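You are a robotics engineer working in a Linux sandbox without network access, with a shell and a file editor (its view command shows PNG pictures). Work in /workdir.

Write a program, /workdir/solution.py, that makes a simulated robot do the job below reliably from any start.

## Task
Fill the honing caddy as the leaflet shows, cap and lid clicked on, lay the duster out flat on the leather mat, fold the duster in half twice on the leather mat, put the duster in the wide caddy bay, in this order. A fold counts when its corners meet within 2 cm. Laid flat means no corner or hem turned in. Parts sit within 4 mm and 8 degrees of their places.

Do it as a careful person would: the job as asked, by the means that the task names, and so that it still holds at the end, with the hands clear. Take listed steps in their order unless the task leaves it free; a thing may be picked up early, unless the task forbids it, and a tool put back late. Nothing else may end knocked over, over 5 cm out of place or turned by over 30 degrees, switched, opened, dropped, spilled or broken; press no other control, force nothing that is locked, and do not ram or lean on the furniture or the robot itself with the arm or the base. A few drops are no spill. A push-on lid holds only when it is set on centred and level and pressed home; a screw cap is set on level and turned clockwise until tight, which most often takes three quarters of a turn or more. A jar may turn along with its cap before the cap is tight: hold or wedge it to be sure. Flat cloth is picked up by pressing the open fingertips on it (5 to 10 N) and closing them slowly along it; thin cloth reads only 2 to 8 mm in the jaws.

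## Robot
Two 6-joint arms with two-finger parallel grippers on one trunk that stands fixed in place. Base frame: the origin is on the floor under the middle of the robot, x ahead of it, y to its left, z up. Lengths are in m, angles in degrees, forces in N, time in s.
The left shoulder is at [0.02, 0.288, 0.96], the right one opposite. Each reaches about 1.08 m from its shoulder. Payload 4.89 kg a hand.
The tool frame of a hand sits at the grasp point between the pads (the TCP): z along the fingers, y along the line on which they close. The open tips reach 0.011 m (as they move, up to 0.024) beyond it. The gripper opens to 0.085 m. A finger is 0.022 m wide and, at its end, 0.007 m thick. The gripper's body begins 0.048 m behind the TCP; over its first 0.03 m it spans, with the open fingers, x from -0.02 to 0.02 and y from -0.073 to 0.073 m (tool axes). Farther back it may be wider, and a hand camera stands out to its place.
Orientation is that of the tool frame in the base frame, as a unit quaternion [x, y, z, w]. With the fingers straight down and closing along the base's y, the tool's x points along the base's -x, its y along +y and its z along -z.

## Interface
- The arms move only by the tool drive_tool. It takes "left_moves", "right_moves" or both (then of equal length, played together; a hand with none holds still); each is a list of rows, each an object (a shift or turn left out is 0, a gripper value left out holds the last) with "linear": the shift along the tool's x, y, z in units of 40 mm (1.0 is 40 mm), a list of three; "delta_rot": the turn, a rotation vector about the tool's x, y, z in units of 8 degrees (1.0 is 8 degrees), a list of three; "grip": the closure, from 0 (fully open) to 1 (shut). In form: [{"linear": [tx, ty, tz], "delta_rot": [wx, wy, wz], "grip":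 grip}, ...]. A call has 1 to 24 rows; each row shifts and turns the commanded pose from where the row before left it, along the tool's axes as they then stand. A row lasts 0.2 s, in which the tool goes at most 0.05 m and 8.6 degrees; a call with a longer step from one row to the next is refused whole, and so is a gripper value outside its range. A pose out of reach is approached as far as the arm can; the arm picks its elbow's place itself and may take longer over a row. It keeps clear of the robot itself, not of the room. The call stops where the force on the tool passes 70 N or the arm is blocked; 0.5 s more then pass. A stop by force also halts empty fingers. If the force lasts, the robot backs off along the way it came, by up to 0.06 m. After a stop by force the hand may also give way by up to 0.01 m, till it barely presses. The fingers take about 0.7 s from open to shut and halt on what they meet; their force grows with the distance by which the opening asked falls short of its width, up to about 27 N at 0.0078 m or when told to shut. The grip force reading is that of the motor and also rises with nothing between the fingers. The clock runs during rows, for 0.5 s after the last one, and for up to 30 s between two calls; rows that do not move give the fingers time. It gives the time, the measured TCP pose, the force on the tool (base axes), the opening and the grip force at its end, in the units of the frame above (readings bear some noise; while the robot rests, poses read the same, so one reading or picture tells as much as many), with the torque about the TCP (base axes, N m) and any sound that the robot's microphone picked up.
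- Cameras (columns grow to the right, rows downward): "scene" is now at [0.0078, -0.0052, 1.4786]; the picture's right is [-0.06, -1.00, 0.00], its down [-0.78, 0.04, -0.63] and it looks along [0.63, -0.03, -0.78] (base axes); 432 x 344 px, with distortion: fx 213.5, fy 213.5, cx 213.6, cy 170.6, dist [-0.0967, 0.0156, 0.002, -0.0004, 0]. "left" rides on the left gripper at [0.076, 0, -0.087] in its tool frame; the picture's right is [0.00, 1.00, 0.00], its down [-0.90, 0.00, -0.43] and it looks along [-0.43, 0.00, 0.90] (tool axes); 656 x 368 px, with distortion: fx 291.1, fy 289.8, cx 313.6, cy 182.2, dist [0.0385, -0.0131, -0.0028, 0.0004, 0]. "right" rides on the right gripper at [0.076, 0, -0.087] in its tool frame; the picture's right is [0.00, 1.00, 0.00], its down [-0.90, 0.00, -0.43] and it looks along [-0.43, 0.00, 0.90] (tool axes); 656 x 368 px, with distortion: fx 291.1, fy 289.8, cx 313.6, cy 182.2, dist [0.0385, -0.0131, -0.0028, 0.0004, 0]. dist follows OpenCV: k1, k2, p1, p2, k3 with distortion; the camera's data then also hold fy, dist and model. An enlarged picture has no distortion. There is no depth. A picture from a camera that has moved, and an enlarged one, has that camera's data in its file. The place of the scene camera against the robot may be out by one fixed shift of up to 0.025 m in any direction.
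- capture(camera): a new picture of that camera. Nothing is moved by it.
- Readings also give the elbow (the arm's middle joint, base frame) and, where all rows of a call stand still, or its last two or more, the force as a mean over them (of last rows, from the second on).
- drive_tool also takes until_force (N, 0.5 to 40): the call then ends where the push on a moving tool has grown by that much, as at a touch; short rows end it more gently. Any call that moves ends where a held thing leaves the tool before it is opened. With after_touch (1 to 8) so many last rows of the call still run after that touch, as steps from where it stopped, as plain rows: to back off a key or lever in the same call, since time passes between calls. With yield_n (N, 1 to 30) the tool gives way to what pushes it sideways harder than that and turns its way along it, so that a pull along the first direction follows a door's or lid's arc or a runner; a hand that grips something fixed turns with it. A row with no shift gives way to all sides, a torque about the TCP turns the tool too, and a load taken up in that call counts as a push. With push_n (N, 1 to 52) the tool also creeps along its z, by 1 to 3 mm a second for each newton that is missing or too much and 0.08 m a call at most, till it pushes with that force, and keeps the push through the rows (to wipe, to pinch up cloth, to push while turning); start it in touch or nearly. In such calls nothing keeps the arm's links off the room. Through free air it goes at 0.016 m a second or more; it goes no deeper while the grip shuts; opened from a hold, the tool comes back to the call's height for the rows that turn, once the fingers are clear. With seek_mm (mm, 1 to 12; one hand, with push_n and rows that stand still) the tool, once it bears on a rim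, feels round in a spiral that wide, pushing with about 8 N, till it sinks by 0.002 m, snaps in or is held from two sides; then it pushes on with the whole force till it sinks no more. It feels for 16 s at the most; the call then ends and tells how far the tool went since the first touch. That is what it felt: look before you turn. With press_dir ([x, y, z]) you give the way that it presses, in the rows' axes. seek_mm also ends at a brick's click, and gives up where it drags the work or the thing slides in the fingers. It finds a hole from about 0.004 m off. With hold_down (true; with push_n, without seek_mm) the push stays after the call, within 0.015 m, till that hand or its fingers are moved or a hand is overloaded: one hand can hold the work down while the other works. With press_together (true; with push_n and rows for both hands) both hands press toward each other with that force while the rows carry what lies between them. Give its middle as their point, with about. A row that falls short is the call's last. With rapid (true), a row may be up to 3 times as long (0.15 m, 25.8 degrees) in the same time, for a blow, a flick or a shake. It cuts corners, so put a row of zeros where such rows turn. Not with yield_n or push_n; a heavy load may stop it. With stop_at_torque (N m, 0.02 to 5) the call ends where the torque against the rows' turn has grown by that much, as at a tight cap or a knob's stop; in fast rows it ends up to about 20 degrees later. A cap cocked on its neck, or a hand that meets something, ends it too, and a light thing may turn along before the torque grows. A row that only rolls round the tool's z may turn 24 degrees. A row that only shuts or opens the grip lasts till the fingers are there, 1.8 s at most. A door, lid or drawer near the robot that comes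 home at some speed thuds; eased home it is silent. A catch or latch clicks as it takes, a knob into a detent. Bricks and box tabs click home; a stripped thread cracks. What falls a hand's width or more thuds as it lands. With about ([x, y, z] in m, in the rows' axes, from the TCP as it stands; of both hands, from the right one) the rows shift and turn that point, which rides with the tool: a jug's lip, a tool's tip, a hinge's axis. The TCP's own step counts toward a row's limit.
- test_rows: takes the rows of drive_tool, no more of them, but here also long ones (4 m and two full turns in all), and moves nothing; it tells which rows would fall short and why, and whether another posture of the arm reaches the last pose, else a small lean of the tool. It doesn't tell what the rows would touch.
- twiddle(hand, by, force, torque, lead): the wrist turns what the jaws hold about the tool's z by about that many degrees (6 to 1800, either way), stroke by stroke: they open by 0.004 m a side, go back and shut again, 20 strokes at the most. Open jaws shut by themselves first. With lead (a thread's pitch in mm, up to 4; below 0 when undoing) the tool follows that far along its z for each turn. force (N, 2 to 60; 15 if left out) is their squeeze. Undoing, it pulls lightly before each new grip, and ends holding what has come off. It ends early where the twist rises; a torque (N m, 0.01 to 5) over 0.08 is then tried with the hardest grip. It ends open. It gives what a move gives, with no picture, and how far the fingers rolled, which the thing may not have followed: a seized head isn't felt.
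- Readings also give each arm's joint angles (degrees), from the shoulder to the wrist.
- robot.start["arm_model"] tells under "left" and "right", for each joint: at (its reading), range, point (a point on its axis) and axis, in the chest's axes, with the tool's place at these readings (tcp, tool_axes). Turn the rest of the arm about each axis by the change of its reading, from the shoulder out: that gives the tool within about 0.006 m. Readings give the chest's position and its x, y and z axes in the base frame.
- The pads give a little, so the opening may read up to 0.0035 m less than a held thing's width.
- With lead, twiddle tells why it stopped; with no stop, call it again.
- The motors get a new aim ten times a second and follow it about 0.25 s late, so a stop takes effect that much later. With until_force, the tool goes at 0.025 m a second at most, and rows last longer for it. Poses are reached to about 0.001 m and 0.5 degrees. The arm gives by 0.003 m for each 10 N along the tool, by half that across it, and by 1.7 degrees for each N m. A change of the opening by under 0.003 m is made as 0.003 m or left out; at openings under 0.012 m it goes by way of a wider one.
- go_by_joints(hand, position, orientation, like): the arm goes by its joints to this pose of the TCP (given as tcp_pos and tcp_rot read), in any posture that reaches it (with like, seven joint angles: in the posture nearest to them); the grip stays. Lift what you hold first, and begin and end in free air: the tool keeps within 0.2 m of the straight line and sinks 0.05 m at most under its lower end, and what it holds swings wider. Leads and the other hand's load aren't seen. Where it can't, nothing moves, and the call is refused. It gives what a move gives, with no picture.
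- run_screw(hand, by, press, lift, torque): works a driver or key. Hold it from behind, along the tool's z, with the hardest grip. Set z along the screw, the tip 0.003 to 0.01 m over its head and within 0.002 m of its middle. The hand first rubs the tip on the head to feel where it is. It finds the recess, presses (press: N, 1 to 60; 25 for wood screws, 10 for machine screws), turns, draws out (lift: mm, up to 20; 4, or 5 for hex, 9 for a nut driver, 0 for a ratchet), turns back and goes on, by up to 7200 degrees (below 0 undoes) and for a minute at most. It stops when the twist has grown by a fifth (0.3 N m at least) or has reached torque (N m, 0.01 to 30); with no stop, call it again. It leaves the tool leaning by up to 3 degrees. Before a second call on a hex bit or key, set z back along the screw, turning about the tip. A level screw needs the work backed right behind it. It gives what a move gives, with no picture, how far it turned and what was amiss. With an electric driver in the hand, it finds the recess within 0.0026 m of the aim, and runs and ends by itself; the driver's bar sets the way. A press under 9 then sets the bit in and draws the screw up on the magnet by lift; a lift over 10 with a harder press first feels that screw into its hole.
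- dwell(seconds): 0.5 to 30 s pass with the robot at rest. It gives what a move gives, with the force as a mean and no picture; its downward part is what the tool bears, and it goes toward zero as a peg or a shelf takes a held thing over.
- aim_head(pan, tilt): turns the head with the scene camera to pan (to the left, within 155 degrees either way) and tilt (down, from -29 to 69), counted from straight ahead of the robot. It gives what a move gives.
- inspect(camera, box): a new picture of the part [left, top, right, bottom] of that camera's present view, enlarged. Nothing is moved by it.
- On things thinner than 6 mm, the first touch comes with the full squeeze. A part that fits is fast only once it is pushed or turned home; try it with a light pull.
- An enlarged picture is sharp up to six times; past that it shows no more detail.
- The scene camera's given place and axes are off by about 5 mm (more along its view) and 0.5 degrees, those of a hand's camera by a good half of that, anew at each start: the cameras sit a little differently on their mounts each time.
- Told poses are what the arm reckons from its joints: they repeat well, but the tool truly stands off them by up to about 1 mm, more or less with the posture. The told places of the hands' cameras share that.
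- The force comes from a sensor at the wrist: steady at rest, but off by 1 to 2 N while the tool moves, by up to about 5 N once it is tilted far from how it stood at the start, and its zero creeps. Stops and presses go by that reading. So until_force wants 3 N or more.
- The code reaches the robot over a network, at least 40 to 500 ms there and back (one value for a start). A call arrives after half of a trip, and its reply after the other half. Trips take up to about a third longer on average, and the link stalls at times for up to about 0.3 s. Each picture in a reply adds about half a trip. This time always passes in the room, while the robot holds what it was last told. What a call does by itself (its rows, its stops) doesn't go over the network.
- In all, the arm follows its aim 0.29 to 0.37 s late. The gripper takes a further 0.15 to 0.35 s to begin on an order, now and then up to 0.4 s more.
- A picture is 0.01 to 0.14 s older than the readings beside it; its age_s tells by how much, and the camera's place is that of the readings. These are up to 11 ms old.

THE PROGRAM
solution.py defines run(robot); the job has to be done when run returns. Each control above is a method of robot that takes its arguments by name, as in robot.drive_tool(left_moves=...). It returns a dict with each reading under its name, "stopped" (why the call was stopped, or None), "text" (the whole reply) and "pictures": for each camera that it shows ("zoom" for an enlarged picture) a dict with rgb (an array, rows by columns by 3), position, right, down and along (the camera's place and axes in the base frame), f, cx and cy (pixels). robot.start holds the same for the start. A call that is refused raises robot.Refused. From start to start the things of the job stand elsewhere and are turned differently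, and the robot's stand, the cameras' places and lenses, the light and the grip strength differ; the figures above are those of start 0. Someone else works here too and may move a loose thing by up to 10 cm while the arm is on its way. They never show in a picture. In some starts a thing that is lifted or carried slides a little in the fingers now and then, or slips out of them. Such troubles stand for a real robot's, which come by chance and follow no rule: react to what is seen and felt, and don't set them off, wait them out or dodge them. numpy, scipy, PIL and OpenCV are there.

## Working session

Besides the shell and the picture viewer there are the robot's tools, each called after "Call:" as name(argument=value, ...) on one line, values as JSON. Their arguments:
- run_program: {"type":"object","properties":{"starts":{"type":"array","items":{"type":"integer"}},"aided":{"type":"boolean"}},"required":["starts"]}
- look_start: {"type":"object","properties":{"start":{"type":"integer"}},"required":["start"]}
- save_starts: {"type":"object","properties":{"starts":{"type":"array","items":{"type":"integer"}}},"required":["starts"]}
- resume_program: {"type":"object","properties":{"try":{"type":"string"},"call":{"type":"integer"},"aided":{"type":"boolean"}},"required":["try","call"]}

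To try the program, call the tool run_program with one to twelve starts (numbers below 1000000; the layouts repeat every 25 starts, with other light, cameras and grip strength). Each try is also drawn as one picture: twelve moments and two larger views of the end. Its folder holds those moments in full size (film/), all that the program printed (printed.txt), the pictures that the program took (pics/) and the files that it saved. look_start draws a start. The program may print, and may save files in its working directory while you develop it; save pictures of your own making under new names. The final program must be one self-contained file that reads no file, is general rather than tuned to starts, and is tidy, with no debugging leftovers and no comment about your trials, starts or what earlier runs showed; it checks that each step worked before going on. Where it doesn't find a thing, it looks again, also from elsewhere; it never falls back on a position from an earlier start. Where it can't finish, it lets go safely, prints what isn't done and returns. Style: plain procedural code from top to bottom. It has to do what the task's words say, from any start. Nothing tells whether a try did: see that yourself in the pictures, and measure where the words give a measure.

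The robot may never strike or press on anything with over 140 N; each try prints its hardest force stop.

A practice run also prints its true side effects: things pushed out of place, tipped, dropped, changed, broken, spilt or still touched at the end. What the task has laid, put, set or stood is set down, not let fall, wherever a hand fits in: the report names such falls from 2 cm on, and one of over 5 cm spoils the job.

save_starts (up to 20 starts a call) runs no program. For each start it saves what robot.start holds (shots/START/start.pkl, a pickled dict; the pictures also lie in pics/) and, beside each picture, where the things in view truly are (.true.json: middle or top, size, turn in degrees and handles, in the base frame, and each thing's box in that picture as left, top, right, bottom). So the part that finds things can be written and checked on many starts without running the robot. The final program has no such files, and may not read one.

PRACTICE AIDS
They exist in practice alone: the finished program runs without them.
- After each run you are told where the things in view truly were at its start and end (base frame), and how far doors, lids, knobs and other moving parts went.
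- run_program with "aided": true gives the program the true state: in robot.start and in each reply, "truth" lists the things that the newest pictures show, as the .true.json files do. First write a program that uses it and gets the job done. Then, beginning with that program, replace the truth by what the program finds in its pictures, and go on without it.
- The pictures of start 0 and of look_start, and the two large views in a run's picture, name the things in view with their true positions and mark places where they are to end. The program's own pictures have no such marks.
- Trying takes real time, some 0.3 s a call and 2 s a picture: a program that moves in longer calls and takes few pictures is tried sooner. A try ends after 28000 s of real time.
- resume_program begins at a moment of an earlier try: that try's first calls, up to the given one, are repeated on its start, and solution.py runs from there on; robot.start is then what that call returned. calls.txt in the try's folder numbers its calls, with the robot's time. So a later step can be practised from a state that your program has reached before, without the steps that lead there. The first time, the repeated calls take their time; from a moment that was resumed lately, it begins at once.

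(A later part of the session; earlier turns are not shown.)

```bash
cd /workdir && cat src/a_kin.py src/b_move.py src/c_cam.py
```

```text
import functools
import itertools

import cv2
import numpy as np
from scipy import ndimage, optimize, spatial
from scipy.spatial.transform import Rotation

UP = np.array([0.0, 0.0, 1.0])
MIRROR = np.diag([1.0, -1.0, 1.0, 1.0])


# ---------------------------------------------------------------- geometry

def unit(v):
    v = np.asarray(v, float)
    return v / np.maximum(np.linalg.norm(v, axis=-1, keepdims=True), 1e-12)


def norm(v):
    return np.linalg.norm(v, axis=-1)


def wrap(degrees, period=360.0):
    return (degrees + period / 2) % period - period / 2


def heading(degrees):
    return np.array([np.cos(np.radians(degrees)), np.sin(np.radians(degrees)), 0.0])


def bearing(v):
    return float(np.degrees(np.arctan2(v[1], v[0])))


def pose(place=(0, 0, 0), axes=np.eye(3)):
    T = np.eye(4)
    T[:3, :3], T[:3, 3] = axes, place
    return T


def turn(axis, degrees):
    return Rotation.from_rotvec(unit(axis) * np.radians(degrees)).as_matrix()


def inverse(T):
    return pose(-T[:3, :3].T @ T[:3, 3], T[:3, :3].T)


def apply(T, points):
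    return np.asarray(points, float) @ T[:3, :3].T + T[:3, 3]


def shifted(T, by):
    return pose(T[:3, 3] + by, T[:3, :3])


def turn_between(A, B):
    """The rotation vector, in degrees and in A's axes, that takes pose A to pose B."""
    return np.degrees(Rotation.from_matrix(A[:3, :3].T @ B[:3, :3]).as_rotvec())


def blend(A, B, share):
    spin = Rotation.from_rotvec(np.radians(turn_between(A, B)) * share).as_matrix()
    return pose(A[:3, 3] + share * (B[:3, 3] - A[:3, 3]), A[:3, :3] @ spin)


def tool_axes(z, x):
    """Tool axes with the fingers along z and the camera on the side nearest to x."""
    z = unit(z)
    y = unit(np.cross(z, x))
    return np.column_stack([np.cross(y, z), y, z])


# ---------------------------------------------------------------- the arms

ARM_BASE = np.array([0.06, -0.42, 0.96])
UPPER_ARM, FOREARM, WRIST_SIDE, WRIST_LINK, HAND_LENGTH = 0.425, 0.392, 0.134, 0.1, 0.242
JOINT_LOW = np.array([-170, -95, 5, -66, 15, -172])
JOINT_HIGH = np.array([170, 112, 160, 270, 165, 172])


def solve_arm(hand, T, spare=3.0):
    """The six joint angles for a tool pose, or None where it is out of reach."""
    if hand == "left":
        T = MIRROR @ T @ MIRROR
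    z = T[:3, 2]
    wrist = T[:3, 3] - HAND_LENGTH * z - ARM_BASE
    span = np.hypot(wrist[0], wrist[1])
    if span < WRIST_SIDE + 0.05:
        return None
    pan = np.arctan2(wrist[1], wrist[0]) - np.arcsin(WRIST_SIDE / span)
    out, side = np.array([np.cos(pan), np.sin(pan), 0]), np.array([-np.sin(pan), np.cos(pan), 0])
    pitch = np.arctan2(-z @ out, -z[2])
    link = np.cos(pitch) * out - np.sin(pitch) * UP
    knuckle = wrist - WRIST_LINK * link
    a, b = knuckle @ out, knuckle[2]
    cosine = (a * a + b * b - UPPER_ARM ** 2 - FOREARM ** 2) / (2 * UPPER_ARM * FOREARM)
    if abs(cosine) > 1:
        return None
    bend = np.arccos(cosine)
    lift = np.arctan2(a, b) - np.arctan2(FOREARM * np.sin(bend), UPPER_ARM + FOREARM * cosine)
    roll = np.arctan2(link @ T[:3, 1], -link @ T[:3, 0])
    joints = np.degrees([pan, lift, bend, lift + bend - pitch, np.arccos(np.clip(z @ side, -1, 1)), roll])
    if np.any(joints < JOINT_LOW + spare) or np.any(joints > JOINT_HIGH - spare):
        return None
    return joints


def place_arm(hand, joints):
    """The tool pose for six joint angles, and balls (x, y, z, radius) that fill the arm's links."""
    pan, lift, bend, nod, swing, roll = np.radians(joints)
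    out, side = np.array([np.cos(pan), np.sin(pan), 0]), np.array([-np.sin(pan), np.cos(pan), 0])
    pitch = lift + bend - nod
    link, below = np.cos(pitch) * out - np.sin(pitch) * UP, -np.sin(pitch) * out - np.cos(pitch) * UP
    elbow = UPPER_ARM * (np.sin(lift) * out + np.cos(lift) * UP)
    cuff = elbow + FOREARM * (np.sin(lift + bend) * out + np.cos(lift + bend) * UP)
    knuckle = cuff + WRIST_SIDE * side
    wrist = knuckle + WRIST_LINK * link
    z = np.cos(swing) * side + np.sin(swing) * below
    across = np.sin(swing) * side - np.cos(swing) * below
    x, y = np.sin(roll) * across - np.cos(roll) * link, np.cos(roll) * across + np.sin(roll) * link
    T = pose(ARM_BASE + wrist + HAND_LENGTH * z, np.column_stack([x, y, z]))
    links = [(elbow + 0.16 * side, elbow, 0.07, 3), (elbow, cuff, 0.05, 8), (cuff - 0.025 * side, knuckle, 0.05, 6),
             (knuckle - 0.025 * link, wrist, 0.05, 5), (wrist - 0.025 * z, wrist + 0.07 * z, 0.048, 4)]
    balls = np.vstack([np.column_stack([ARM_BASE + a + np.arange(n)[:, None] / (n - 1) * (b - a), np.full(n, radius)])
                       for a, b, radius, n in links])
    if hand == "left":
        return MIRROR @ T @ MIRROR, balls * [1, -1, 1, 1]
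    return T, balls


def tip_reach(opening):
    """How far the fingertips stand beyond the TCP at this opening."""
    return np.sqrt(0.0571 ** 2 - (opening / 2 - 0.0054) ** 2) - 0.0327


@functools.lru_cache(maxsize=None)
def gripper_balls(opening):
    """Balls (x, y, z, radius) that outline the gripper and its camera, in the tool frame."""
    half, tip = 500 * opening, 1000 * tip_reach(opening)
    finger = [(x, half + y, tip - z, 0) for x in (-11, -4, 4, 11) for y in (0.5, 7) for z in (0.5, 9, 18, 27, 36)]
    finger += [(x, half + 12.5, tip - z, 0) for x in (-7, 0, 7) for z in (8, 17, 26, 35)]
    joint, heel, crank = (half + 7, tip - 43), (half + 25, tip - 50), (55 + half / 5, -64 - half / 2)
    for a, b, width, n in ((joint, heel, 9, 3), (joint, (13, -77), 13, 6), (heel, crank, 8, 6)):
        finger += [(x, y, z, 6.5) for y, z in np.linspace(a, b, n) for x in (-width, 0, width)]
    body = [(0, y, z, 16) for y, z in ((-12, -63), (12, -63), (-26, -80), (0, -80), (26, -80), (-44, -78), (44, -78))]
    body += [(0, 0, -122, 40), (0, 0, -148, 40), (81, 0, -99, 21), (54, 0, -113, 9)]
    return np.vstack([finger, np.array(finger) * [1, -1, 1, 1], body]) / 1000


def moved_balls(T, balls):
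    return np.column_stack([apply(T, balls[:, :3]), balls[:, 3]])


def block(T, low, high, is_round=False):
    """A solid: the box between two corners in frame T, or the upright cylinder that fits into it."""
    low, high = np.array(low, float), np.array(high, float)
    return inverse(T @ pose((low + high) / 2)), (high - low) / 2, is_round


def stack_solids(solids):
    return tuple(np.array(column) for column in zip(*solids))


def distances(solids, points):
    """How far each point is from the nearest solid; below zero inside."""
    frames, halves, is_round = solids
    q = np.abs(points @ frames[:, :3, :3].transpose(0, 2, 1) + frames[:, None, :3, 3])
    q[is_round, :, 0] = np.hypot(q[is_round, :, 0], q[is_round, :, 1])
    q[is_round, :, 1] = 0
    q -= halves[:, None]
    return (norm(np.maximum(q, 0)) + np.minimum(q.max(-1), 0)).min(0)


def distance_to(solids, balls):
    return float((distances(solids, balls[:, :3]) - balls[:, 3]).min())


def distance_between(balls, others):
    return float((spatial.distance.cdist(balls[:, :3], others[:, :3]) - balls[:, 3:] - others[:, 3]).min())


# ---------------------------------------------------------------- moving

def note(job, reply):
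    job["now"] = reply
    job["heard"].append(reply["text"].lower())
    return reply


def tcp(job, hand):
    now = job["now"]
    return pose(now[hand + "_tcp_pos"], Rotation.from_quat(now[hand + "_tcp_rot"]).as_matrix())


def gap(job, hand):
    return job["now"][hand + "_finger_gap"]


def force(job, hand):
    return np.array(job["now"][hand + "_contact_force"])


def closure(opening):
    return float(np.clip(1 - opening / 0.085, 0, 1))


def row_between(A, B):
    return {"linear": (A[:3, :3].T @ (B[:3, 3] - A[:3, 3]) / 0.04).tolist(),
            "delta_rot": (turn_between(A, B) / 8).tolist()}


def drive(job, paths, step=0.04, spin=8.0, openings=None, rest=0, **options):
    """Takes each hand through its list of poses in straight lines; tells why it stopped early."""
    last = {hand: tcp(job, hand) for hand in paths}
    rows = {hand: [] for hand in paths}
    for goals in zip(*paths.values()):
        goals = dict(zip(paths, goals))
        count = int(max(1, *(np.ceil(max(norm(T[:3, 3] - last[hand][:3, 3]) / step,
                                         norm(turn_between(last[hand], T)) / spin))
                             for hand, T in goals.items())))
        for hand, T in goals.items():
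            stops = [blend(last[hand], T, k / count) for k in range(count + 1)]
            rows[hand] += [row_between(A, B) for A, B in zip(stops, stops[1:])]
        last = goals
    for hand in paths:
        rows[hand] += [{"linear": [0, 0, 0]} for _ in range(rest)]
        if openings and hand in openings:
            rows[hand][0]["grip"] = closure(openings[hand])
    for first in range(0, len(rows[hand]), 24):
        moves = {hand + "_moves": rows[hand][first:first + 24] for hand in paths}
        reply = note(job, job["robot"].drive_tool(**moves, **options))
        if reply["stopped"]:
            return reply["stopped"]
    return None


def grip(job, hand, opening):
    note(job, job["robot"].drive_tool(**{hand + "_moves": [{"grip": closure(opening)}, {"linear": [0, 0, 0]}]}))
    return gap(job, hand)


def joints_of(job, hand):
    return np.delete(np.array(job["now"][hand + "_joint angles"], float), 2)


def other(hand):
    return "left" if hand == "right" else "right"


def arm_balls(hand, joints, opening):
    T, links = place_arm(hand, joints)
    return np.vstack([links, moved_balls(T, gripper_balls(round(opening, 3)))])


def sweep(stops):
    """Joint angles in small steps through a list of postures."""
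    legs = [np.linspace(a, b, 2 + int(np.max(np.abs(b - a) / [2.5, 2.5, 5, 6, 6, 8])))[1:] for a, b in zip(stops, stops[1:])]
    return np.vstack(legs)


def find_route(job, hand, goal, opening, solids, load=None):
    """Tool poses that lead to the goal clear of the room, the things and the other arm, or None."""
    here, there = joints_of(job, hand), solve_arm(hand, goal, spare=0)
    if there is None:
        return None
    mate = arm_balls(other(hand), joints_of(job, other(hand)), gap(job, other(hand)))
    mate = mate[mate[:, 3] > 0.005]

    def room(joints):
        balls = arm_balls(hand, joints, opening)
        if load is not None:
            balls = np.vstack([balls, moved_balls(place_arm(hand, joints)[0], load)])
        return min(distance_to(solids, balls), distance_between(balls[::2], mate) - 0.01)

    def raised(joints, by):
        return joints - by * np.array([0, 1.3, -0.6, 0.7, 0, 0])

    ends = min(room(here), room(there))
    best, best_path = min(0.002, ends - 0.002), None
    for first, last in sorted(itertools.product((0, 3, 7, 13, 21), repeat=2), key=sum):
        path = sweep([here, raised(here, first), raised(there, last), there])
        if np.any(path < JOINT_LOW - 3) or np.any(path > JOINT_HIGH + 3):
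            continue
        least = np.inf
        for joints in path[np.argsort(np.arange(len(path)) % 4, kind="stable")]:
            least = min(least, room(joints))
            if least <= best:
                break
        if least > best:
            best, best_path = least, path
        if best > min(0.02, ends - 0.002) and best_path is not None:
            break
    if best_path is None:
        return None
    return [place_arm(hand, joints)[0] for joints in best_path[:-1]] + [goal]


def thinned(start, path, step, spin):
    """The path redrawn as poses that lie one full row apart."""
    path = [start] + path
    lengths = [max(norm(B[:3, 3] - A[:3, 3]) / step, norm(turn_between(A, B)) / spin, 1e-6) for A, B in zip(path, path[1:])]
    marks = np.concatenate([[0], np.cumsum(lengths)])
    places = np.interp(np.linspace(0, marks[-1], int(marks[-1]) + 2)[1:-1], marks, np.arange(len(path)))
    return [blend(path[int(k)], path[int(k) + 1], k % 1) for k in places] + [path[-1]]


def travel(job, hand, goal, opening=None, load=None, ignore=(), rest=1):
    """Takes a hand through free air to the goal; tells whether it got there."""
    width = gap(job, hand) if opening is None else opening
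    path = find_route(job, hand, goal, width, obstacles(job, ignore), load)
    if path is None:
        return False
    pace = 1.0 if load is not None else 1.8
    path = thinned(tcp(job, hand), path, 0.046 * pace, 8.0 * pace)
    drive(job, {hand: path}, step=0.049 * pace, spin=8.5 * pace, rest=rest, rapid=pace > 1,
          openings=None if opening is None else {hand: opening})
    return norm(tcp(job, hand)[:3, 3] - goal[:3, 3]) < 0.008 and norm(turn_between(tcp(job, hand), goal)) < 4


# ---------------------------------------------------------------- cameras

CAMERA_MOUNT = pose([0.0762, 0, -0.0866], np.array([[0, 1, 0], [-0.9028, 0, -0.43], [-0.43, 0, 0.9028]]).T)
FINGER_MARK = np.array([0.011, 0.0468, 0.008])


def told_camera_pose(picture):
    axes = np.column_stack([picture["right"], picture["down"], picture["along"]])
    return pose(picture["position"], Rotation.from_matrix(axes).as_matrix())


def project(view, points):
    q = apply(inverse(view["pose"]), points)
    return q[..., :2] / np.maximum(q[..., 2:], 1e-3) * view["f"] + view["centre"]


def rays(view, pixels):
    flat = (np.asarray(pixels, float) - view["centre"]) / view["f"]
    return unit(np.concatenate([flat, np.ones_like(flat[..., :1])], -1)) @ view["pose"][:3, :3].T


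def on_level(view, pixels, height):
    eye, way = view["pose"][:3, 3], rays(view, pixels)
    return eye + way * (height - eye[2]) / np.minimum(way[..., 2:], -1e-3)


def look(job, camera, points=None, margin=1.1):
    """An undistorted picture, enlarged to just hold the given points."""
    lens = job["robot"].start["pictures"][camera]
    size = np.array(lens["rgb"].shape[1::-1])
    middle, half = size / 2, size / 2
    if points is not None:
        told = job["head"] if camera == "scene" else tcp(job, camera) @ CAMERA_MOUNT
        whole = {"pose": told @ job["mount error"][camera], "f": lens["f"], "centre": (lens["cx"], lens["cy"])}
        pixels = np.clip(project(whole, points), 0, size)
        half = half * np.clip(margin * np.max(np.ptp(pixels, axis=0) / size), 1 / 6, 1)
        middle = np.clip((pixels.min(0) + pixels.max(0)) / 2, half, size - half)
    box = np.round([*(middle - half), *(middle + half)]).astype(int).tolist()
    picture = job["robot"].inspect(camera=camera, box=box)["pictures"]["zoom"]
    told = told_camera_pose(picture)
    if camera not in job["paint"]:
        job["paint"][camera] = bench_paint(picture["rgb"])
    return {"camera": camera, "rgb": picture["rgb"].astype(np.float32), "paint": job["paint"][camera],
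            "f": picture["f"], "centre": np.array([picture["cx"], picture["cy"]]),
            "told": told, "pose": told @ job["mount error"][camera],
            "hands": {hand: (tcp(job, hand), gap(job, hand)) for hand in ("left", "right")}}


def box_corners(middle, half):
    return np.array(middle) + np.array(half) * np.array(list(itertools.product((-1, 1), repeat=3)))


def viewing_pose(points, sight, distance, camera_side):
    """The tool pose whose camera sees the points along this line of sight, as clear of the fingers as may be."""
    eye, axes = np.mean(points, axis=0) - distance * unit(sight), tool_axes(sight, camera_side)
    seen = (points - eye) @ axes
    axes = axes @ turn([0, 1, 0], np.clip(np.degrees(np.arctan2(seen[:, 0], seen[:, 2])).max() - 4, 16, 30))
    return pose(eye - axes @ CAMERA_MOUNT[:3, 3], axes)


def go_and_look(job, hand, points, distance, sight=-UP, camera_side=None):
    """A picture of the points, taken from as near to the wished line of sight as the arm gets."""
    target, solids = np.mean(points, axis=0), obstacles(job)
    outward = unit((target - ARM_BASE * [1, 1 if hand == "right" else -1, 1]) * [1, 1, 0])
    camera_side = -job["bench"][:3, 1] if camera_side is None else camera_side
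    for lean, swing in itertools.product((0, 0.12, 0.25, 0.4, 0.6, 0.8, 1.1, 1.5), (0, 30, -30, 60)):
        T = viewing_pose(points, unit(sight) + lean * turn(UP, swing) @ outward, distance, camera_side)
        joints = solve_arm(hand, T, spare=10)
        if joints is not None and distance_to(solids, arm_balls(hand, joints, 0.085)) > 0.02:
            if travel(job, hand, T, opening=0.085, rest=2):
                return look(job, hand, points)
    return None
```

```bash
cd /workdir && cat src/d_colour.py src/e_things.py src/f_see.py
```

```text
# ---------------------------------------------------------------- colours

# Ranges of hue, depth of colour and brightness, all counted from the bench's own paint.
COLOURS = {
    "grey": (33, 100, 0.07, 0.27, -2.0, 0.25),
    "white": (-5, 52, 0.07, 0.27, -0.15, 2.0),
    "orange": (-44, -22, 0.53, 1.2, -1.1, 1.0),
    "red": (-14, 15, 0.65, 3.0, -2.0, 1.0),
    "blue": (98, 140, 0.28, 2.0, -1.5, 0.6),
    "green": (-178, -135, 0.18, 1.0, -2.0, 0.2),
    "paste": (-142, -100, 0.22, 1.0, -2.0, 0.5),
    "label": (-142, -70, 0.09, 0.35, -1.5, 1.0),
    "steel": (-12, 110, 0.065, 0.3, -2.0, 2.0),
    "yellow": (-88, -52, 0.42, 3.0, -3.0, 1.2),
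    "wood": (-56, -31, 0.25, 1.0, -3.0, 1.0),
    "leather": (-31, -5, 0.24, 0.7, -1.6, 0.0),
}
GLARE = (25, 0.15, 1.0)
PALETTE = np.array([(0, 0, 0), (0.43, -0.19, -0.6), (0.345, -0.335, 0)])


def tints(rgb):
    levels = np.log(cv2.GaussianBlur(rgb.astype(np.float32), (0, 0), 1.0) + 4)
    return np.dstack([levels[..., 0] - levels[..., 1], levels[..., 2] - levels[..., 1], levels.mean(2)])


def bench_paint(rgb):
    """The tint of the green bench top in a picture that also shows the mat and the caddy."""
    tint = tints(rgb).reshape(-1, 3)
    low, cell = np.array([-0.5, -0.9, 2.4]), np.array([0.015, 0.015, 0.1])
    counts = np.histogramdd((tint - low) / cell, [np.arange(size) - 0.5 for size in (90, 80, 36)])[0]
    counts = np.log(ndimage.gaussian_filter(counts, 1.0) + 0.1)
    paints = np.mgrid[-0.35:0.15:0.01, -0.35:0.15:0.01, 3.6:5.3:0.1].reshape(3, -1).T
    merit = sum(ndimage.map_coordinates(counts, ((paints + offset - low) / cell).T, order=1) for offset in PALETTE)
    paint = paints[np.argmax(merit)]
    for _ in range(3):
        paint = np.median(tint[np.all(np.abs(tint - paint) < (0.04, 0.04, 0.5), axis=1)], axis=0)
    return paint


def mask(view, colour):
    """1 where the picture has this colour, or one of these colours, and 0 elsewhere."""
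    if "hues" not in view:
        tint = tints(view["rgb"]) - view["paint"].astype(np.float32)
        view["hues"] = np.dstack([np.degrees(np.arctan2(tint[..., 1], tint[..., 0])),
                                  np.hypot(tint[..., 0], tint[..., 1]), tint[..., 2]])
        view["hues"][view["rgb"].min(2) > 225] = GLARE
    if colour not in view:
        ranges = [np.array(COLOURS[name], float) for name in colour.split()]
        view[colour] = np.any([cv2.inRange(view["hues"], r[::2].copy(), r[1::2].copy()) for r in ranges], axis=0).astype(np.float32)
    return view[colour]


def sample(image, pixels):
    flat = np.asarray(pixels, np.float32).reshape(-1, np.shape(pixels)[-2], 2)
    values = [cv2.remap(image, flat[k:k + 30000], None, cv2.INTER_LINEAR) for k in range(0, len(flat), 30000)]
    return np.concatenate(values).reshape(np.shape(pixels)[:-1] + image.shape[2:])


# ---------------------------------------------------------------- the things (sizes in mm)

def bar(x, y, low, high):
    return np.array(list(itertools.product((-x, x), (-y, y), (low, high)))) / 1000


def bevelled(x, y, high, edge=0.9):
    return np.vstack([bar(x - a, y - b, c, high - c) for a, b, c in edge * (1 - np.eye(3))])


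def lathe(*rings):
    return np.array([radius * heading(angle) + z * UP for radius, z in rings for angle in range(0, 360, 8)]) / 1000


def shape(kind, pieces, solids):
    """Pieces are convex, coloured and meant for seeing; solids (half x, half y, low, high, round) for keeping clear."""
    solids = [(x / 1000, y / 1000, low / 1000, high / 1000, is_round) for x, y, low, high, is_round in solids]
    hull = np.vstack([1000 * (lathe((x, low), (x, high)) if is_round else bar(x, y, low, high))
                      for x, y, low, high, is_round in solids])
    return {"kind": kind, "pieces": pieces, "solids": solids, "hull": hull, "round": solids[0][4],
            "height": hull[:, 2].max(), "middle": hull[:, 2].max() / 2 * UP, "span": norm(np.ptp(hull, axis=0))}


GRADES = {"coarse": "grey", "medium": "orange", "fine": "white"}
SHAPES = {
    "mat": shape("mat", [(bar(153, 153, 0, 3), "leather")], [(153, 153, 0, 3, False)]),
    "caddy": shape("caddy", [(bar(175, 105, 0, 30), "wood")], [(175, 105, 0, 30, False)]),
    **{grade + " bench stone": shape("bench stone", [(bevelled(50, 7, 42), colour)], [(50, 7, 0, 42, False)])
       for grade, colour in GRADES.items()},
    **{grade + " slip stone": shape("slip stone", [(bevelled(6.5, 6.5, 75), colour)], [(6.5, 6.5, 0, 75, False)])
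       for grade, colour in GRADES.items()},
    "brush": shape("brush", [(bevelled(6.5, 6.5, 75), "green"), (lathe((6.3, 88), (7, 108)), "yellow")],
                   [(6.5, 6.5, 0, 108, False)]),
    "bottle": shape("bottle", [(lathe((22, 0), (22, 60), (7.7, 76)), "yellow white"),
                               (lathe((5.2, 80), (5.2, 91), (2.2, 100)), "white")],
                    [(22, 22, 0, 62, True), (15, 15, 62, 70, True), (8, 8, 70, 80, True), (5, 5, 80, 100, True)]),
    "pot": shape("pot", [(lathe((21, 0), (22, 1), (22, 39), (19.3, 47.5)), "steel label paste"),
                         (lathe((18, 47.5)), "paste"), (lathe((22.2, 22.5), (22.2, 38.5)), "label")],
                 [(22, 22, 0, 39, True), (20.4, 20.4, 39, 47.5, True)]),
    "cap": shape("cap", [(lathe((9, 0), (9, 21), (7, 28)), "red")], [(9, 9, 0, 28, True)]),
    "lid": shape("lid", [(lathe((23.5, 0), (23.5, 11), (22, 13)), "blue")], [(23.5, 23.5, 0, 13, True)]),
}

# Where each part belongs, in the leaflet's order: what takes it, and the place of its foot there.
SEATS = {
    "coarse bench stone": ("caddy", (97.4, -24.1, 8)),
    "medium bench stone": ("caddy", (97.4, -55.1, 8)),
    "fine bench stone": ("caddy", (97.4, -86.1, 8)),
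    "fine slip stone": ("caddy", (116.5, 16.9, 8)),
    "medium slip stone": ("caddy", (79.5, 16.9, 8)),
    "coarse slip stone": ("caddy", (42.5, 16.9, 8)),
    "brush": ("caddy", (153.5, 16.9, 8)),
    "pot": ("caddy", (130.3, 70.8, 8)),
    "bottle": ("caddy", (56.8, 70.8, 8)),
    "lid": ("pot", (0, 0, 40.5)),
    "cap": ("bottle", (0, 0, 79.5)),
}
DOTS = np.array([(42.5, 34, 30), (79.5, 34, 30), (116.5, 34, 30),
                 (161.4, -24.1, 30), (161.4, -55.1, 30), (161.4, -86.1, 30)]) / 1000
BENCH_HEIGHT = 0.74

# The workplace, from the middle of the mat: along the bench, toward the wall, up (m).
BENCH_TOP = ((-0.213, -0.363, -0.1), (1.3, 0.26, 0))
FREE_TOP = ((-0.22, -0.37, 0), (0.88, 0.25, 0))
FURNITURE = [BENCH_TOP, ((-1, 0.27, -1), (2, 0.5, 1.5)), ((-1, 0.22, 0.45), (2, 0.5, 0.58)),
             ((0.17, 0.01, -0.1), (0.62, 0.26, 0.015)),
             ((0.17, 0.04, 0), (1.3, 0.26, 0.07)), ((0.17, 0.075, 0), (1.3, 0.26, 0.14)),
             ((0.17, 0.11, 0), (1.3, 0.26, 0.21)), ((0.17, 0.145, 0), (1.3, 0.26, 0.28)),
             ((0.755, -0.245, 0), (0.815, -0.085, 0.022)), ((0.88, -0.3, 0), (1.3, 0.26, 0.35))]


def solids_of(name, T):
    return [block(T, (-x, -y, low), (x, y, high), is_round) for x, y, low, high, is_round in SHAPES[name]["solids"]]


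def things_as_solids(job, ignore=()):
    return [solid for name, T in job["things"].items() if name not in ignore for solid in solids_of(name, T)]


def obstacles(job, ignore=()):
    room = [block(job["bench"], low, high) for low, high in FURNITURE]
    return stack_solids(room + things_as_solids(job, ignore) + ([] if "duster" in ignore else job["heap"]))


def within(T, box, points, spare=0.0):
    q = apply(inverse(T), points)[..., :2]
    return np.all((q > np.array(box[0][:2]) - spare) & (q < np.array(box[1][:2]) + spare), axis=-1)


def resting(name, axes, spot):
    """The pose of a thing with these axes that lies on the spot with its middle above it."""
    middle, low = axes @ SHAPES[name]["middle"], (SHAPES[name]["hull"] @ axes[2]).min()
    return pose(np.array(spot) - [middle[0], middle[1], low], axes)


def ways_to_lie(name):
    """The ways a thing can lie on a level top, the usual one first."""
    upright, over, side, end = np.eye(3), turn([1, 0, 0], 180), turn([1, 0, 0], 90), turn([0, 1, 0], 90)
    return {"bench stone": [upright, side, end], "slip stone": [side, upright], "brush": [side, upright],
            "bottle": [upright, side], "pot": [upright, side], "cap": [upright, side],
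            }.get(SHAPES[name]["kind"], [upright])


# ---------------------------------------------------------------- finding things in pictures

LYING = [0.01, 0.01, 0, 0, 0, 8]


def clear_area(view):
    """1 where the hand's own fingers don't cover the picture."""
    if "clear" not in view:
        view["clear"] = np.pad(np.ones(np.array(view["rgb"].shape[:2]) - 8, np.float32), 4)
        if view["camera"] != "scene":
            T, opening = view["hands"][view["camera"]]
            half, tip = opening / 2, tip_reach(opening)
            finger = np.array([(x, half + y, tip - z) for z, wide, out in ((0, 0.011, 0.007), (0.012, 0.009, 0.013), (0.06, 0.012, 0.016))
                               for x in (-wide, wide) for y in (0, out)])
            for side in (1, -1):
                ring = cv2.convexHull(project(view, apply(T, finger * [1, side, 1])).astype(np.int32))
                cv2.fillConvexPoly(view["clear"], ring, 0)
                cv2.polylines(view["clear"], [ring], True, 0, int(0.02 * view["f"]))
    return view["clear"]


def pixel_size(view, points):
    return ((points - view["pose"][:3, 3]) @ view["pose"][:3, 2]) / view["f"]


def in_sight(view, points, solids):
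    toward = unit(view["pose"][:3, 3] - points)
    along = points[:, None] + np.arange(0.002, 0.13, 0.007)[:, None] * toward[:, None]
    hidden = (distances(solids, along.reshape(-1, 3)).reshape(len(points), -1) < -0.0008).any(1)
    return ~hidden & (sample(clear_area(view), project(view, points)) > 0.99)


def outline(view, corners, count):
    """Points along the silhouette of a convex body, and the way out of it in the picture."""
    pixels = project(view, corners)
    ring = cv2.convexHull(pixels.astype(np.float32), returnPoints=False)[:, 0]
    ring = np.append(ring, ring[0])
    sides = np.diff(pixels[ring], axis=0)
    marks = np.concatenate([[0], np.cumsum(norm(sides) + 1e-6)])
    at = np.interp((np.arange(count) + 0.5) / count * marks[-1], marks, np.arange(len(ring)))
    k = at.astype(int)
    return corners[ring[k]] + (at % 1)[:, None] * np.diff(corners[ring], axis=0)[k], unit(sides[k, ::-1] * [1, -1])


def find_edges(view, pixels, normals, colour, reach):
    """How many pixels along each normal the colour ends, and how clear that edge is (0 to 1)."""
    offsets = np.arange(-int(reach) - 7, int(reach) + 8)
    lines = np.array([(pixels + side * normals[:, ::-1] * [1, -1])[:, None] + offsets[:, None] * normals[:, None]
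                      for side in (-1.5, 0, 1.5)])
    inside = sample(mask(view, colour), lines).mean(0)
    change = ndimage.correlate1d(inside, np.array([1, 1, 1, 0.5, 0, -0.5, -1, -1, -1]) / 3.5, axis=1, mode="nearest")
    change *= ndimage.minimum_filter1d(sample(clear_area(view), lines[1]), 5, axis=1)
    slope = norm(ndimage.gaussian_filter1d(sample(view["rgb"], lines).mean(0), 1.0, axis=1, order=1))
    found = offsets[np.argmax(change * (1 - 0.4 * (offsets / offsets[-1]) ** 2), axis=1)].astype(float)
    for width in (3.5, 2.5):
        weights = slope ** 4 * np.clip(width - np.abs(offsets - found[:, None]), 0, 1) + 1e-12
        found = weights @ offsets / weights.sum(1)
    return found, (change.max(1) > 0.5) * np.clip(weights.max(1) ** 0.25 / 6, 0, 1)


def nudged(T, middle, axes, twist):
    spin = Rotation.from_rotvec(axes @ np.radians(twist[3:])).as_matrix()
    return pose(middle + axes @ twist[:3] + spin @ (T[:3, 3] - middle), spin @ T[:3, :3])


def settle(misses, slack, start=0.0):
    """The twist within its slack that best zeroes misses(twist), which gives misses and their weights."""
    slack, twist = np.array(slack, float), np.zeros(len(slack)) + start
    free = np.flatnonzero(slack)
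    first, weights = misses(twist)
    slopes = np.array([(misses(twist + 0.01 * slack * np.eye(len(slack))[k])[0] - first) * 100 for k in free]).T
    step = np.zeros(len(free))
    for scale in np.geomspace(max(2.0, np.abs(first[weights > 0]).max(initial=0)), 2.0, 6):
        trust = weights / (1 + ((first + slopes @ step) / scale) ** 2)
        step = np.linalg.solve(slopes.T * trust @ slopes + np.eye(len(free)),
                               -slopes.T * trust @ first - twist[free] / slack[free])
    twist[free] += step * slack[free]
    return twist


def fit(job, views, name, T, slack, reach, axes=np.eye(3)):
    """Moves a thing till its outline lies on the edges in the pictures.

    Gives the pose, the share of its visible outline that matches, and how much outline was visible."""
    others, first, twist = things_as_solids(job, [name]), T, np.zeros(6)
    middle = apply(T, SHAPES[name]["middle"])
    for share in (1, 0.5, 0.2, 0):
        solids, marks = stack_solids(others + solids_of(name, T)), []
        for view, (corners, colour) in itertools.product(views, SHAPES[name]["pieces"]):
            size = pixel_size(view, apply(T, corners.mean(0)))
            if size * view["f"] < 0.04:
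                continue
            points, normals = outline(view, apply(T, corners), 64 if corners is SHAPES[name]["pieces"][0][0] else 32)
            seen = in_sight(view, points, solids)
            if seen.sum() > 3:
                points, normals, pixels = points[seen], normals[seen], project(view, points[seen])
                found, clear = find_edges(view, pixels, normals, colour, max(share * reach, 0.002) / size)
                lit = np.where(points[:, 2] < BENCH_HEIGHT + 0.005, 0.4, 1.0)
                blur = max(0.5, 0.003 * max(0.1, SHAPES[name]["span"]) / size)
                marks.append((view, points, normals, pixels + found[:, None] * normals, clear * lit, blur, lit))
        if not marks:
            return T, 0.0, 0.0
        back = inverse(T)

        def misses(twist):
            move = nudged(first, middle, axes, twist) @ back
            return (np.concatenate([((project(view, apply(move, points)) - edges) * normals).sum(1) / blur
                                    for view, points, normals, edges, _, blur, _ in marks]),
                    np.concatenate([mark[4] for mark in marks]))

        twist = settle(misses, slack, twist)
        T = nudged(first, middle, axes, twist)
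    left, weights = misses(twist)
    match = np.average((np.abs(left) < 4) & (weights > 0), weights=np.concatenate([mark[6] for mark in marks]))
    return T, float(match), len(left) / 64


def guesses(job, view, name, axes, level):
    """Poses at which the thing's silhouette would cover a patch of its colour, each with a score."""
    corners, colour = SHAPES[name]["pieces"][0]
    seen = mask(view, colour) * clear_area(view)
    patches, count = ndimage.label(cv2.medianBlur(seen, 5) > 0)
    lying = resting(name, axes, level * UP)
    key, margin = apply(lying, corners.mean(0)), max(0.003, 0.035 * SHAPES[name]["span"])
    yaws = [0] if SHAPES[name]["round"] and abs(axes[2, 2]) > 0.9 else range(0, 360, 10)
    seen = cv2.GaussianBlur(seen, (0, 0), 1.5)
    found = []
    for label in np.flatnonzero(np.bincount(patches.ravel())[1:] > 25) + 1:
        patch = np.argwhere(patches == label)[:, ::-1]
        spot = on_level(view, patch.mean(0), key[2])
        size = pixel_size(view, spot)
        if len(patch) * size ** 2 < (0.13 * SHAPES[name]["span"]) ** 2:
            continue
        patch = patch[np.all(patch % max(1, int(np.sqrt(len(patch) / 250))) == 0, axis=1)]
        if "bench" in job:
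            patch = patch[within(job["bench"], FREE_TOP, on_level(view, patch, key[2]))]
        for yaw in yaws if len(patch) else ():
            T = pose(spot, turn(UP, yaw)) @ shifted(lying, -key)
            points, normals = outline(view, apply(T, corners), 40)
            ring = patch[:, None] + project(view, points) - project(view, spot)
            scores = (sample(seen, ring - margin / size * normals) - 0.7 * sample(seen, ring + margin / size * normals)).mean(1)
            found.append((scores.max(), shifted(T, on_level(view, patch[scores.argmax()], key[2]) - spot)))
    return found


def overlaps(job, name, T, depth):
    if name in ("mat", "caddy"):
        return False
    middle, hull = SHAPES[name]["middle"], SHAPES[name]["hull"]
    filling = np.vstack([middle + share * (hull - middle) for share in (0, 0.35, 0.7, 1)])
    return distances(obstacles(job, [name, "duster"]), apply(T, filling)).min() < -depth


def search(job, views, name, ways=None, levels=None, hunch=None):
    """The pose of a thing that may be anywhere in these pictures, or None."""
    levels = levels or [job["bench"][2, 3] if "bench" in job else BENCH_HEIGHT]
    found = [guess for view in views for axes in ways or ways_to_lie(name)[:1] for level in levels
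             for guess in guesses(job, view, name, axes, level)] + ([] if hunch is None else [(1, hunch)])
    tried, best, best_merit = [], None, 0.1
    for score, T in sorted(found, key=lambda guess: -guess[0]):
        if score < 0.35 or len(tried) == 8:
            break
        if any(norm(T[:3, 3] - other_T[:3, 3]) < 0.025 and norm(turn_between(T, other_T)) < 35 for other_T in tried):
            continue
        if overlaps(job, name, T, 0.008):
            continue
        tried.append(T)
        T, match, seen = fit(job, views, name, T, [0.02, 0.02, 0, 0, 0, 15], 0.005 + 0.06 * SHAPES[name]["span"])
        merit = (match - 0.5) * np.sqrt(seen)
        if merit > best_merit and not overlaps(job, name, T, 0.003):
            best, best_merit = T, merit
    return best


def find_dots(job, view, caddy, reach):
    """The caddy's coloured dots that show in the picture: their numbers and their pixels."""
    places = apply(caddy, DOTS)
    steps = np.arange(-reach - 0.007, reach + 0.0071, 0.0004)
    grid = np.stack([*np.meshgrid(steps, steps), np.zeros((len(steps),) * 2)], -1)
    radii = norm(np.stack(np.meshgrid(*[np.arange(-17, 18) * 0.4] * 2), -1))
    disc, ring = (radii < 3.3) / (radii < 3.3).sum(), (abs(radii - 6.3) < 0.6) / (abs(radii - 6.3) < 0.6).sum()
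    numbers, pixels = [], []
    for k in np.flatnonzero(in_sight(view, places, stack_solids(things_as_solids(job, ["caddy"]) + solids_of("caddy", caddy)))):
        patch = project(view, places[k] + grid)
        colour = list(GRADES.values())[k % 3]
        dot = sample(mask(view, "orange") if colour == "orange" else 1 - mask(view, "wood yellow orange"), patch)
        clear = sample(clear_area(view), patch)
        scores = cv2.filter2D(dot * clear, -1, disc) - cv2.filter2D(np.maximum(dot, 1 - clear), -1, ring)
        scores[norm(grid) > reach] = 0
        if scores.max() < 0.8:
            continue
        centre = places[k] + grid[np.unravel_index(scores.argmax(), scores.shape)]
        rim = np.array([heading(angle) for angle in range(0, 360, 15)])
        spokes = np.arange(0.002, 0.0071, 0.0002)
        for _ in range(3):
            colours = sample(view["rgb"], project(view, centre + rim[:, None] * spokes[:, None]))
            slope = norm(ndimage.gaussian_filter1d(colours, 2.0, axis=1, order=1, mode="nearest")) ** 3 + 1e-9
            centre = centre + 2 * np.mean(rim * (slope @ spokes / slope.sum(1))[:, None], axis=0)
        numbers.append(int(k))
        pixels.append(project(view, centre))
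    return numbers, np.reshape(pixels, (-1, 2))


def caddy_by_dots(job, view, caddy, slack, reach):
    """The caddy's pose refined by its dots, and how many of them were seen."""
    numbers, pixels = find_dots(job, view, caddy, reach)
    if not numbers:
        return caddy, 0
    middle, blur = apply(caddy, DOTS.mean(0)), max(0.3, 0.00015 / pixel_size(view, apply(caddy, DOTS[numbers[0]])))

    def misses(twist):
        seen = project(view, apply(nudged(caddy, middle, np.eye(3), twist), DOTS[numbers]))
        return (seen - pixels).ravel() / blur, np.ones(pixels.size)

    twist = settle(misses, slack)
    return nudged(caddy, middle, np.eye(3), twist), int((norm(misses(twist)[0].reshape(-1, 2)) < 5).sum())


def finger_mark(views, side):
    """Where the bright band on an open finger seems to end, in the tool frame."""
    y, z = np.meshgrid(np.arange(-0.012, 0.012, 0.0001), np.arange(-0.022, 0.016, 0.0001))
    grid = (FINGER_MARK + np.dstack([0 * y, y, z])) * [1, side, 1]
    patch = np.mean([sample(view["rgb"], project(dict(view, pose=view["told"]), apply(view["hands"]["right"][0], grid)))
                     for view in views], axis=(0, 3))
    across = ndimage.gaussian_filter1d(patch[:60].mean(0), 4, order=1)
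    edge = 15 + np.argmax(across[15:-53] - across[68:])
    band, pad = patch[:, edge + 8:edge + 30].mean(1), patch[:, edge - 15:edge - 6].mean(1)
    return grid[np.argmin(ndimage.gaussian_filter1d(band - pad, 6, order=1)), edge + 26]


def calibrate(job, wide_views, near_views):
    """How the camera truly sits on the hand, from the fingers and the caddy's dots; also the caddy's pose."""
    caddy = job["things"]["caddy"]
    sightings = [(view, *find_dots(job, view, caddy, 0.013)) for view in wide_views + near_views]
    sightings = [sighting for sighting in sightings if len(sighting[1]) > 3]
    lens = {"pose": CAMERA_MOUNT, "f": 300.0, "centre": 0}
    fingers = project(lens, [finger_mark(wide_views, side) for side in (1, -1)])

    def misses(twist):
        error = nudged(np.eye(4), 0, np.eye(3), twist[:6])
        dots = apply(nudged(caddy, caddy[:3, 3], np.eye(3), twist[6:12]), DOTS)
        found = [project(dict(lens, pose=CAMERA_MOUNT @ error), [FINGER_MARK, FINGER_MARK * [1, -1, 1]]) - fingers]
        for (view, numbers, pixels), play in zip(sightings, twist[12:].reshape(-1, 6)):
            eye = view["told"] @ error @ nudged(np.eye(4), 0, np.eye(3), play)
            found.append(project(dict(view, pose=eye), dots[numbers]) - pixels)
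        return np.vstack(found).ravel() / 0.25, np.ones(np.vstack(found).size)

    slack = [0.003] * 3 + [0.3] * 3 + [0.01, 0.01, 0.003, 0, 0, 2] + ([0.0003] * 3 + [0.03] * 3) * len(sightings)
    twist = settle(misses, slack)
    return nudged(np.eye(4), 0, np.eye(3), twist[:6]), nudged(caddy, caddy[:3, 3], np.eye(3), twist[6:12])
```

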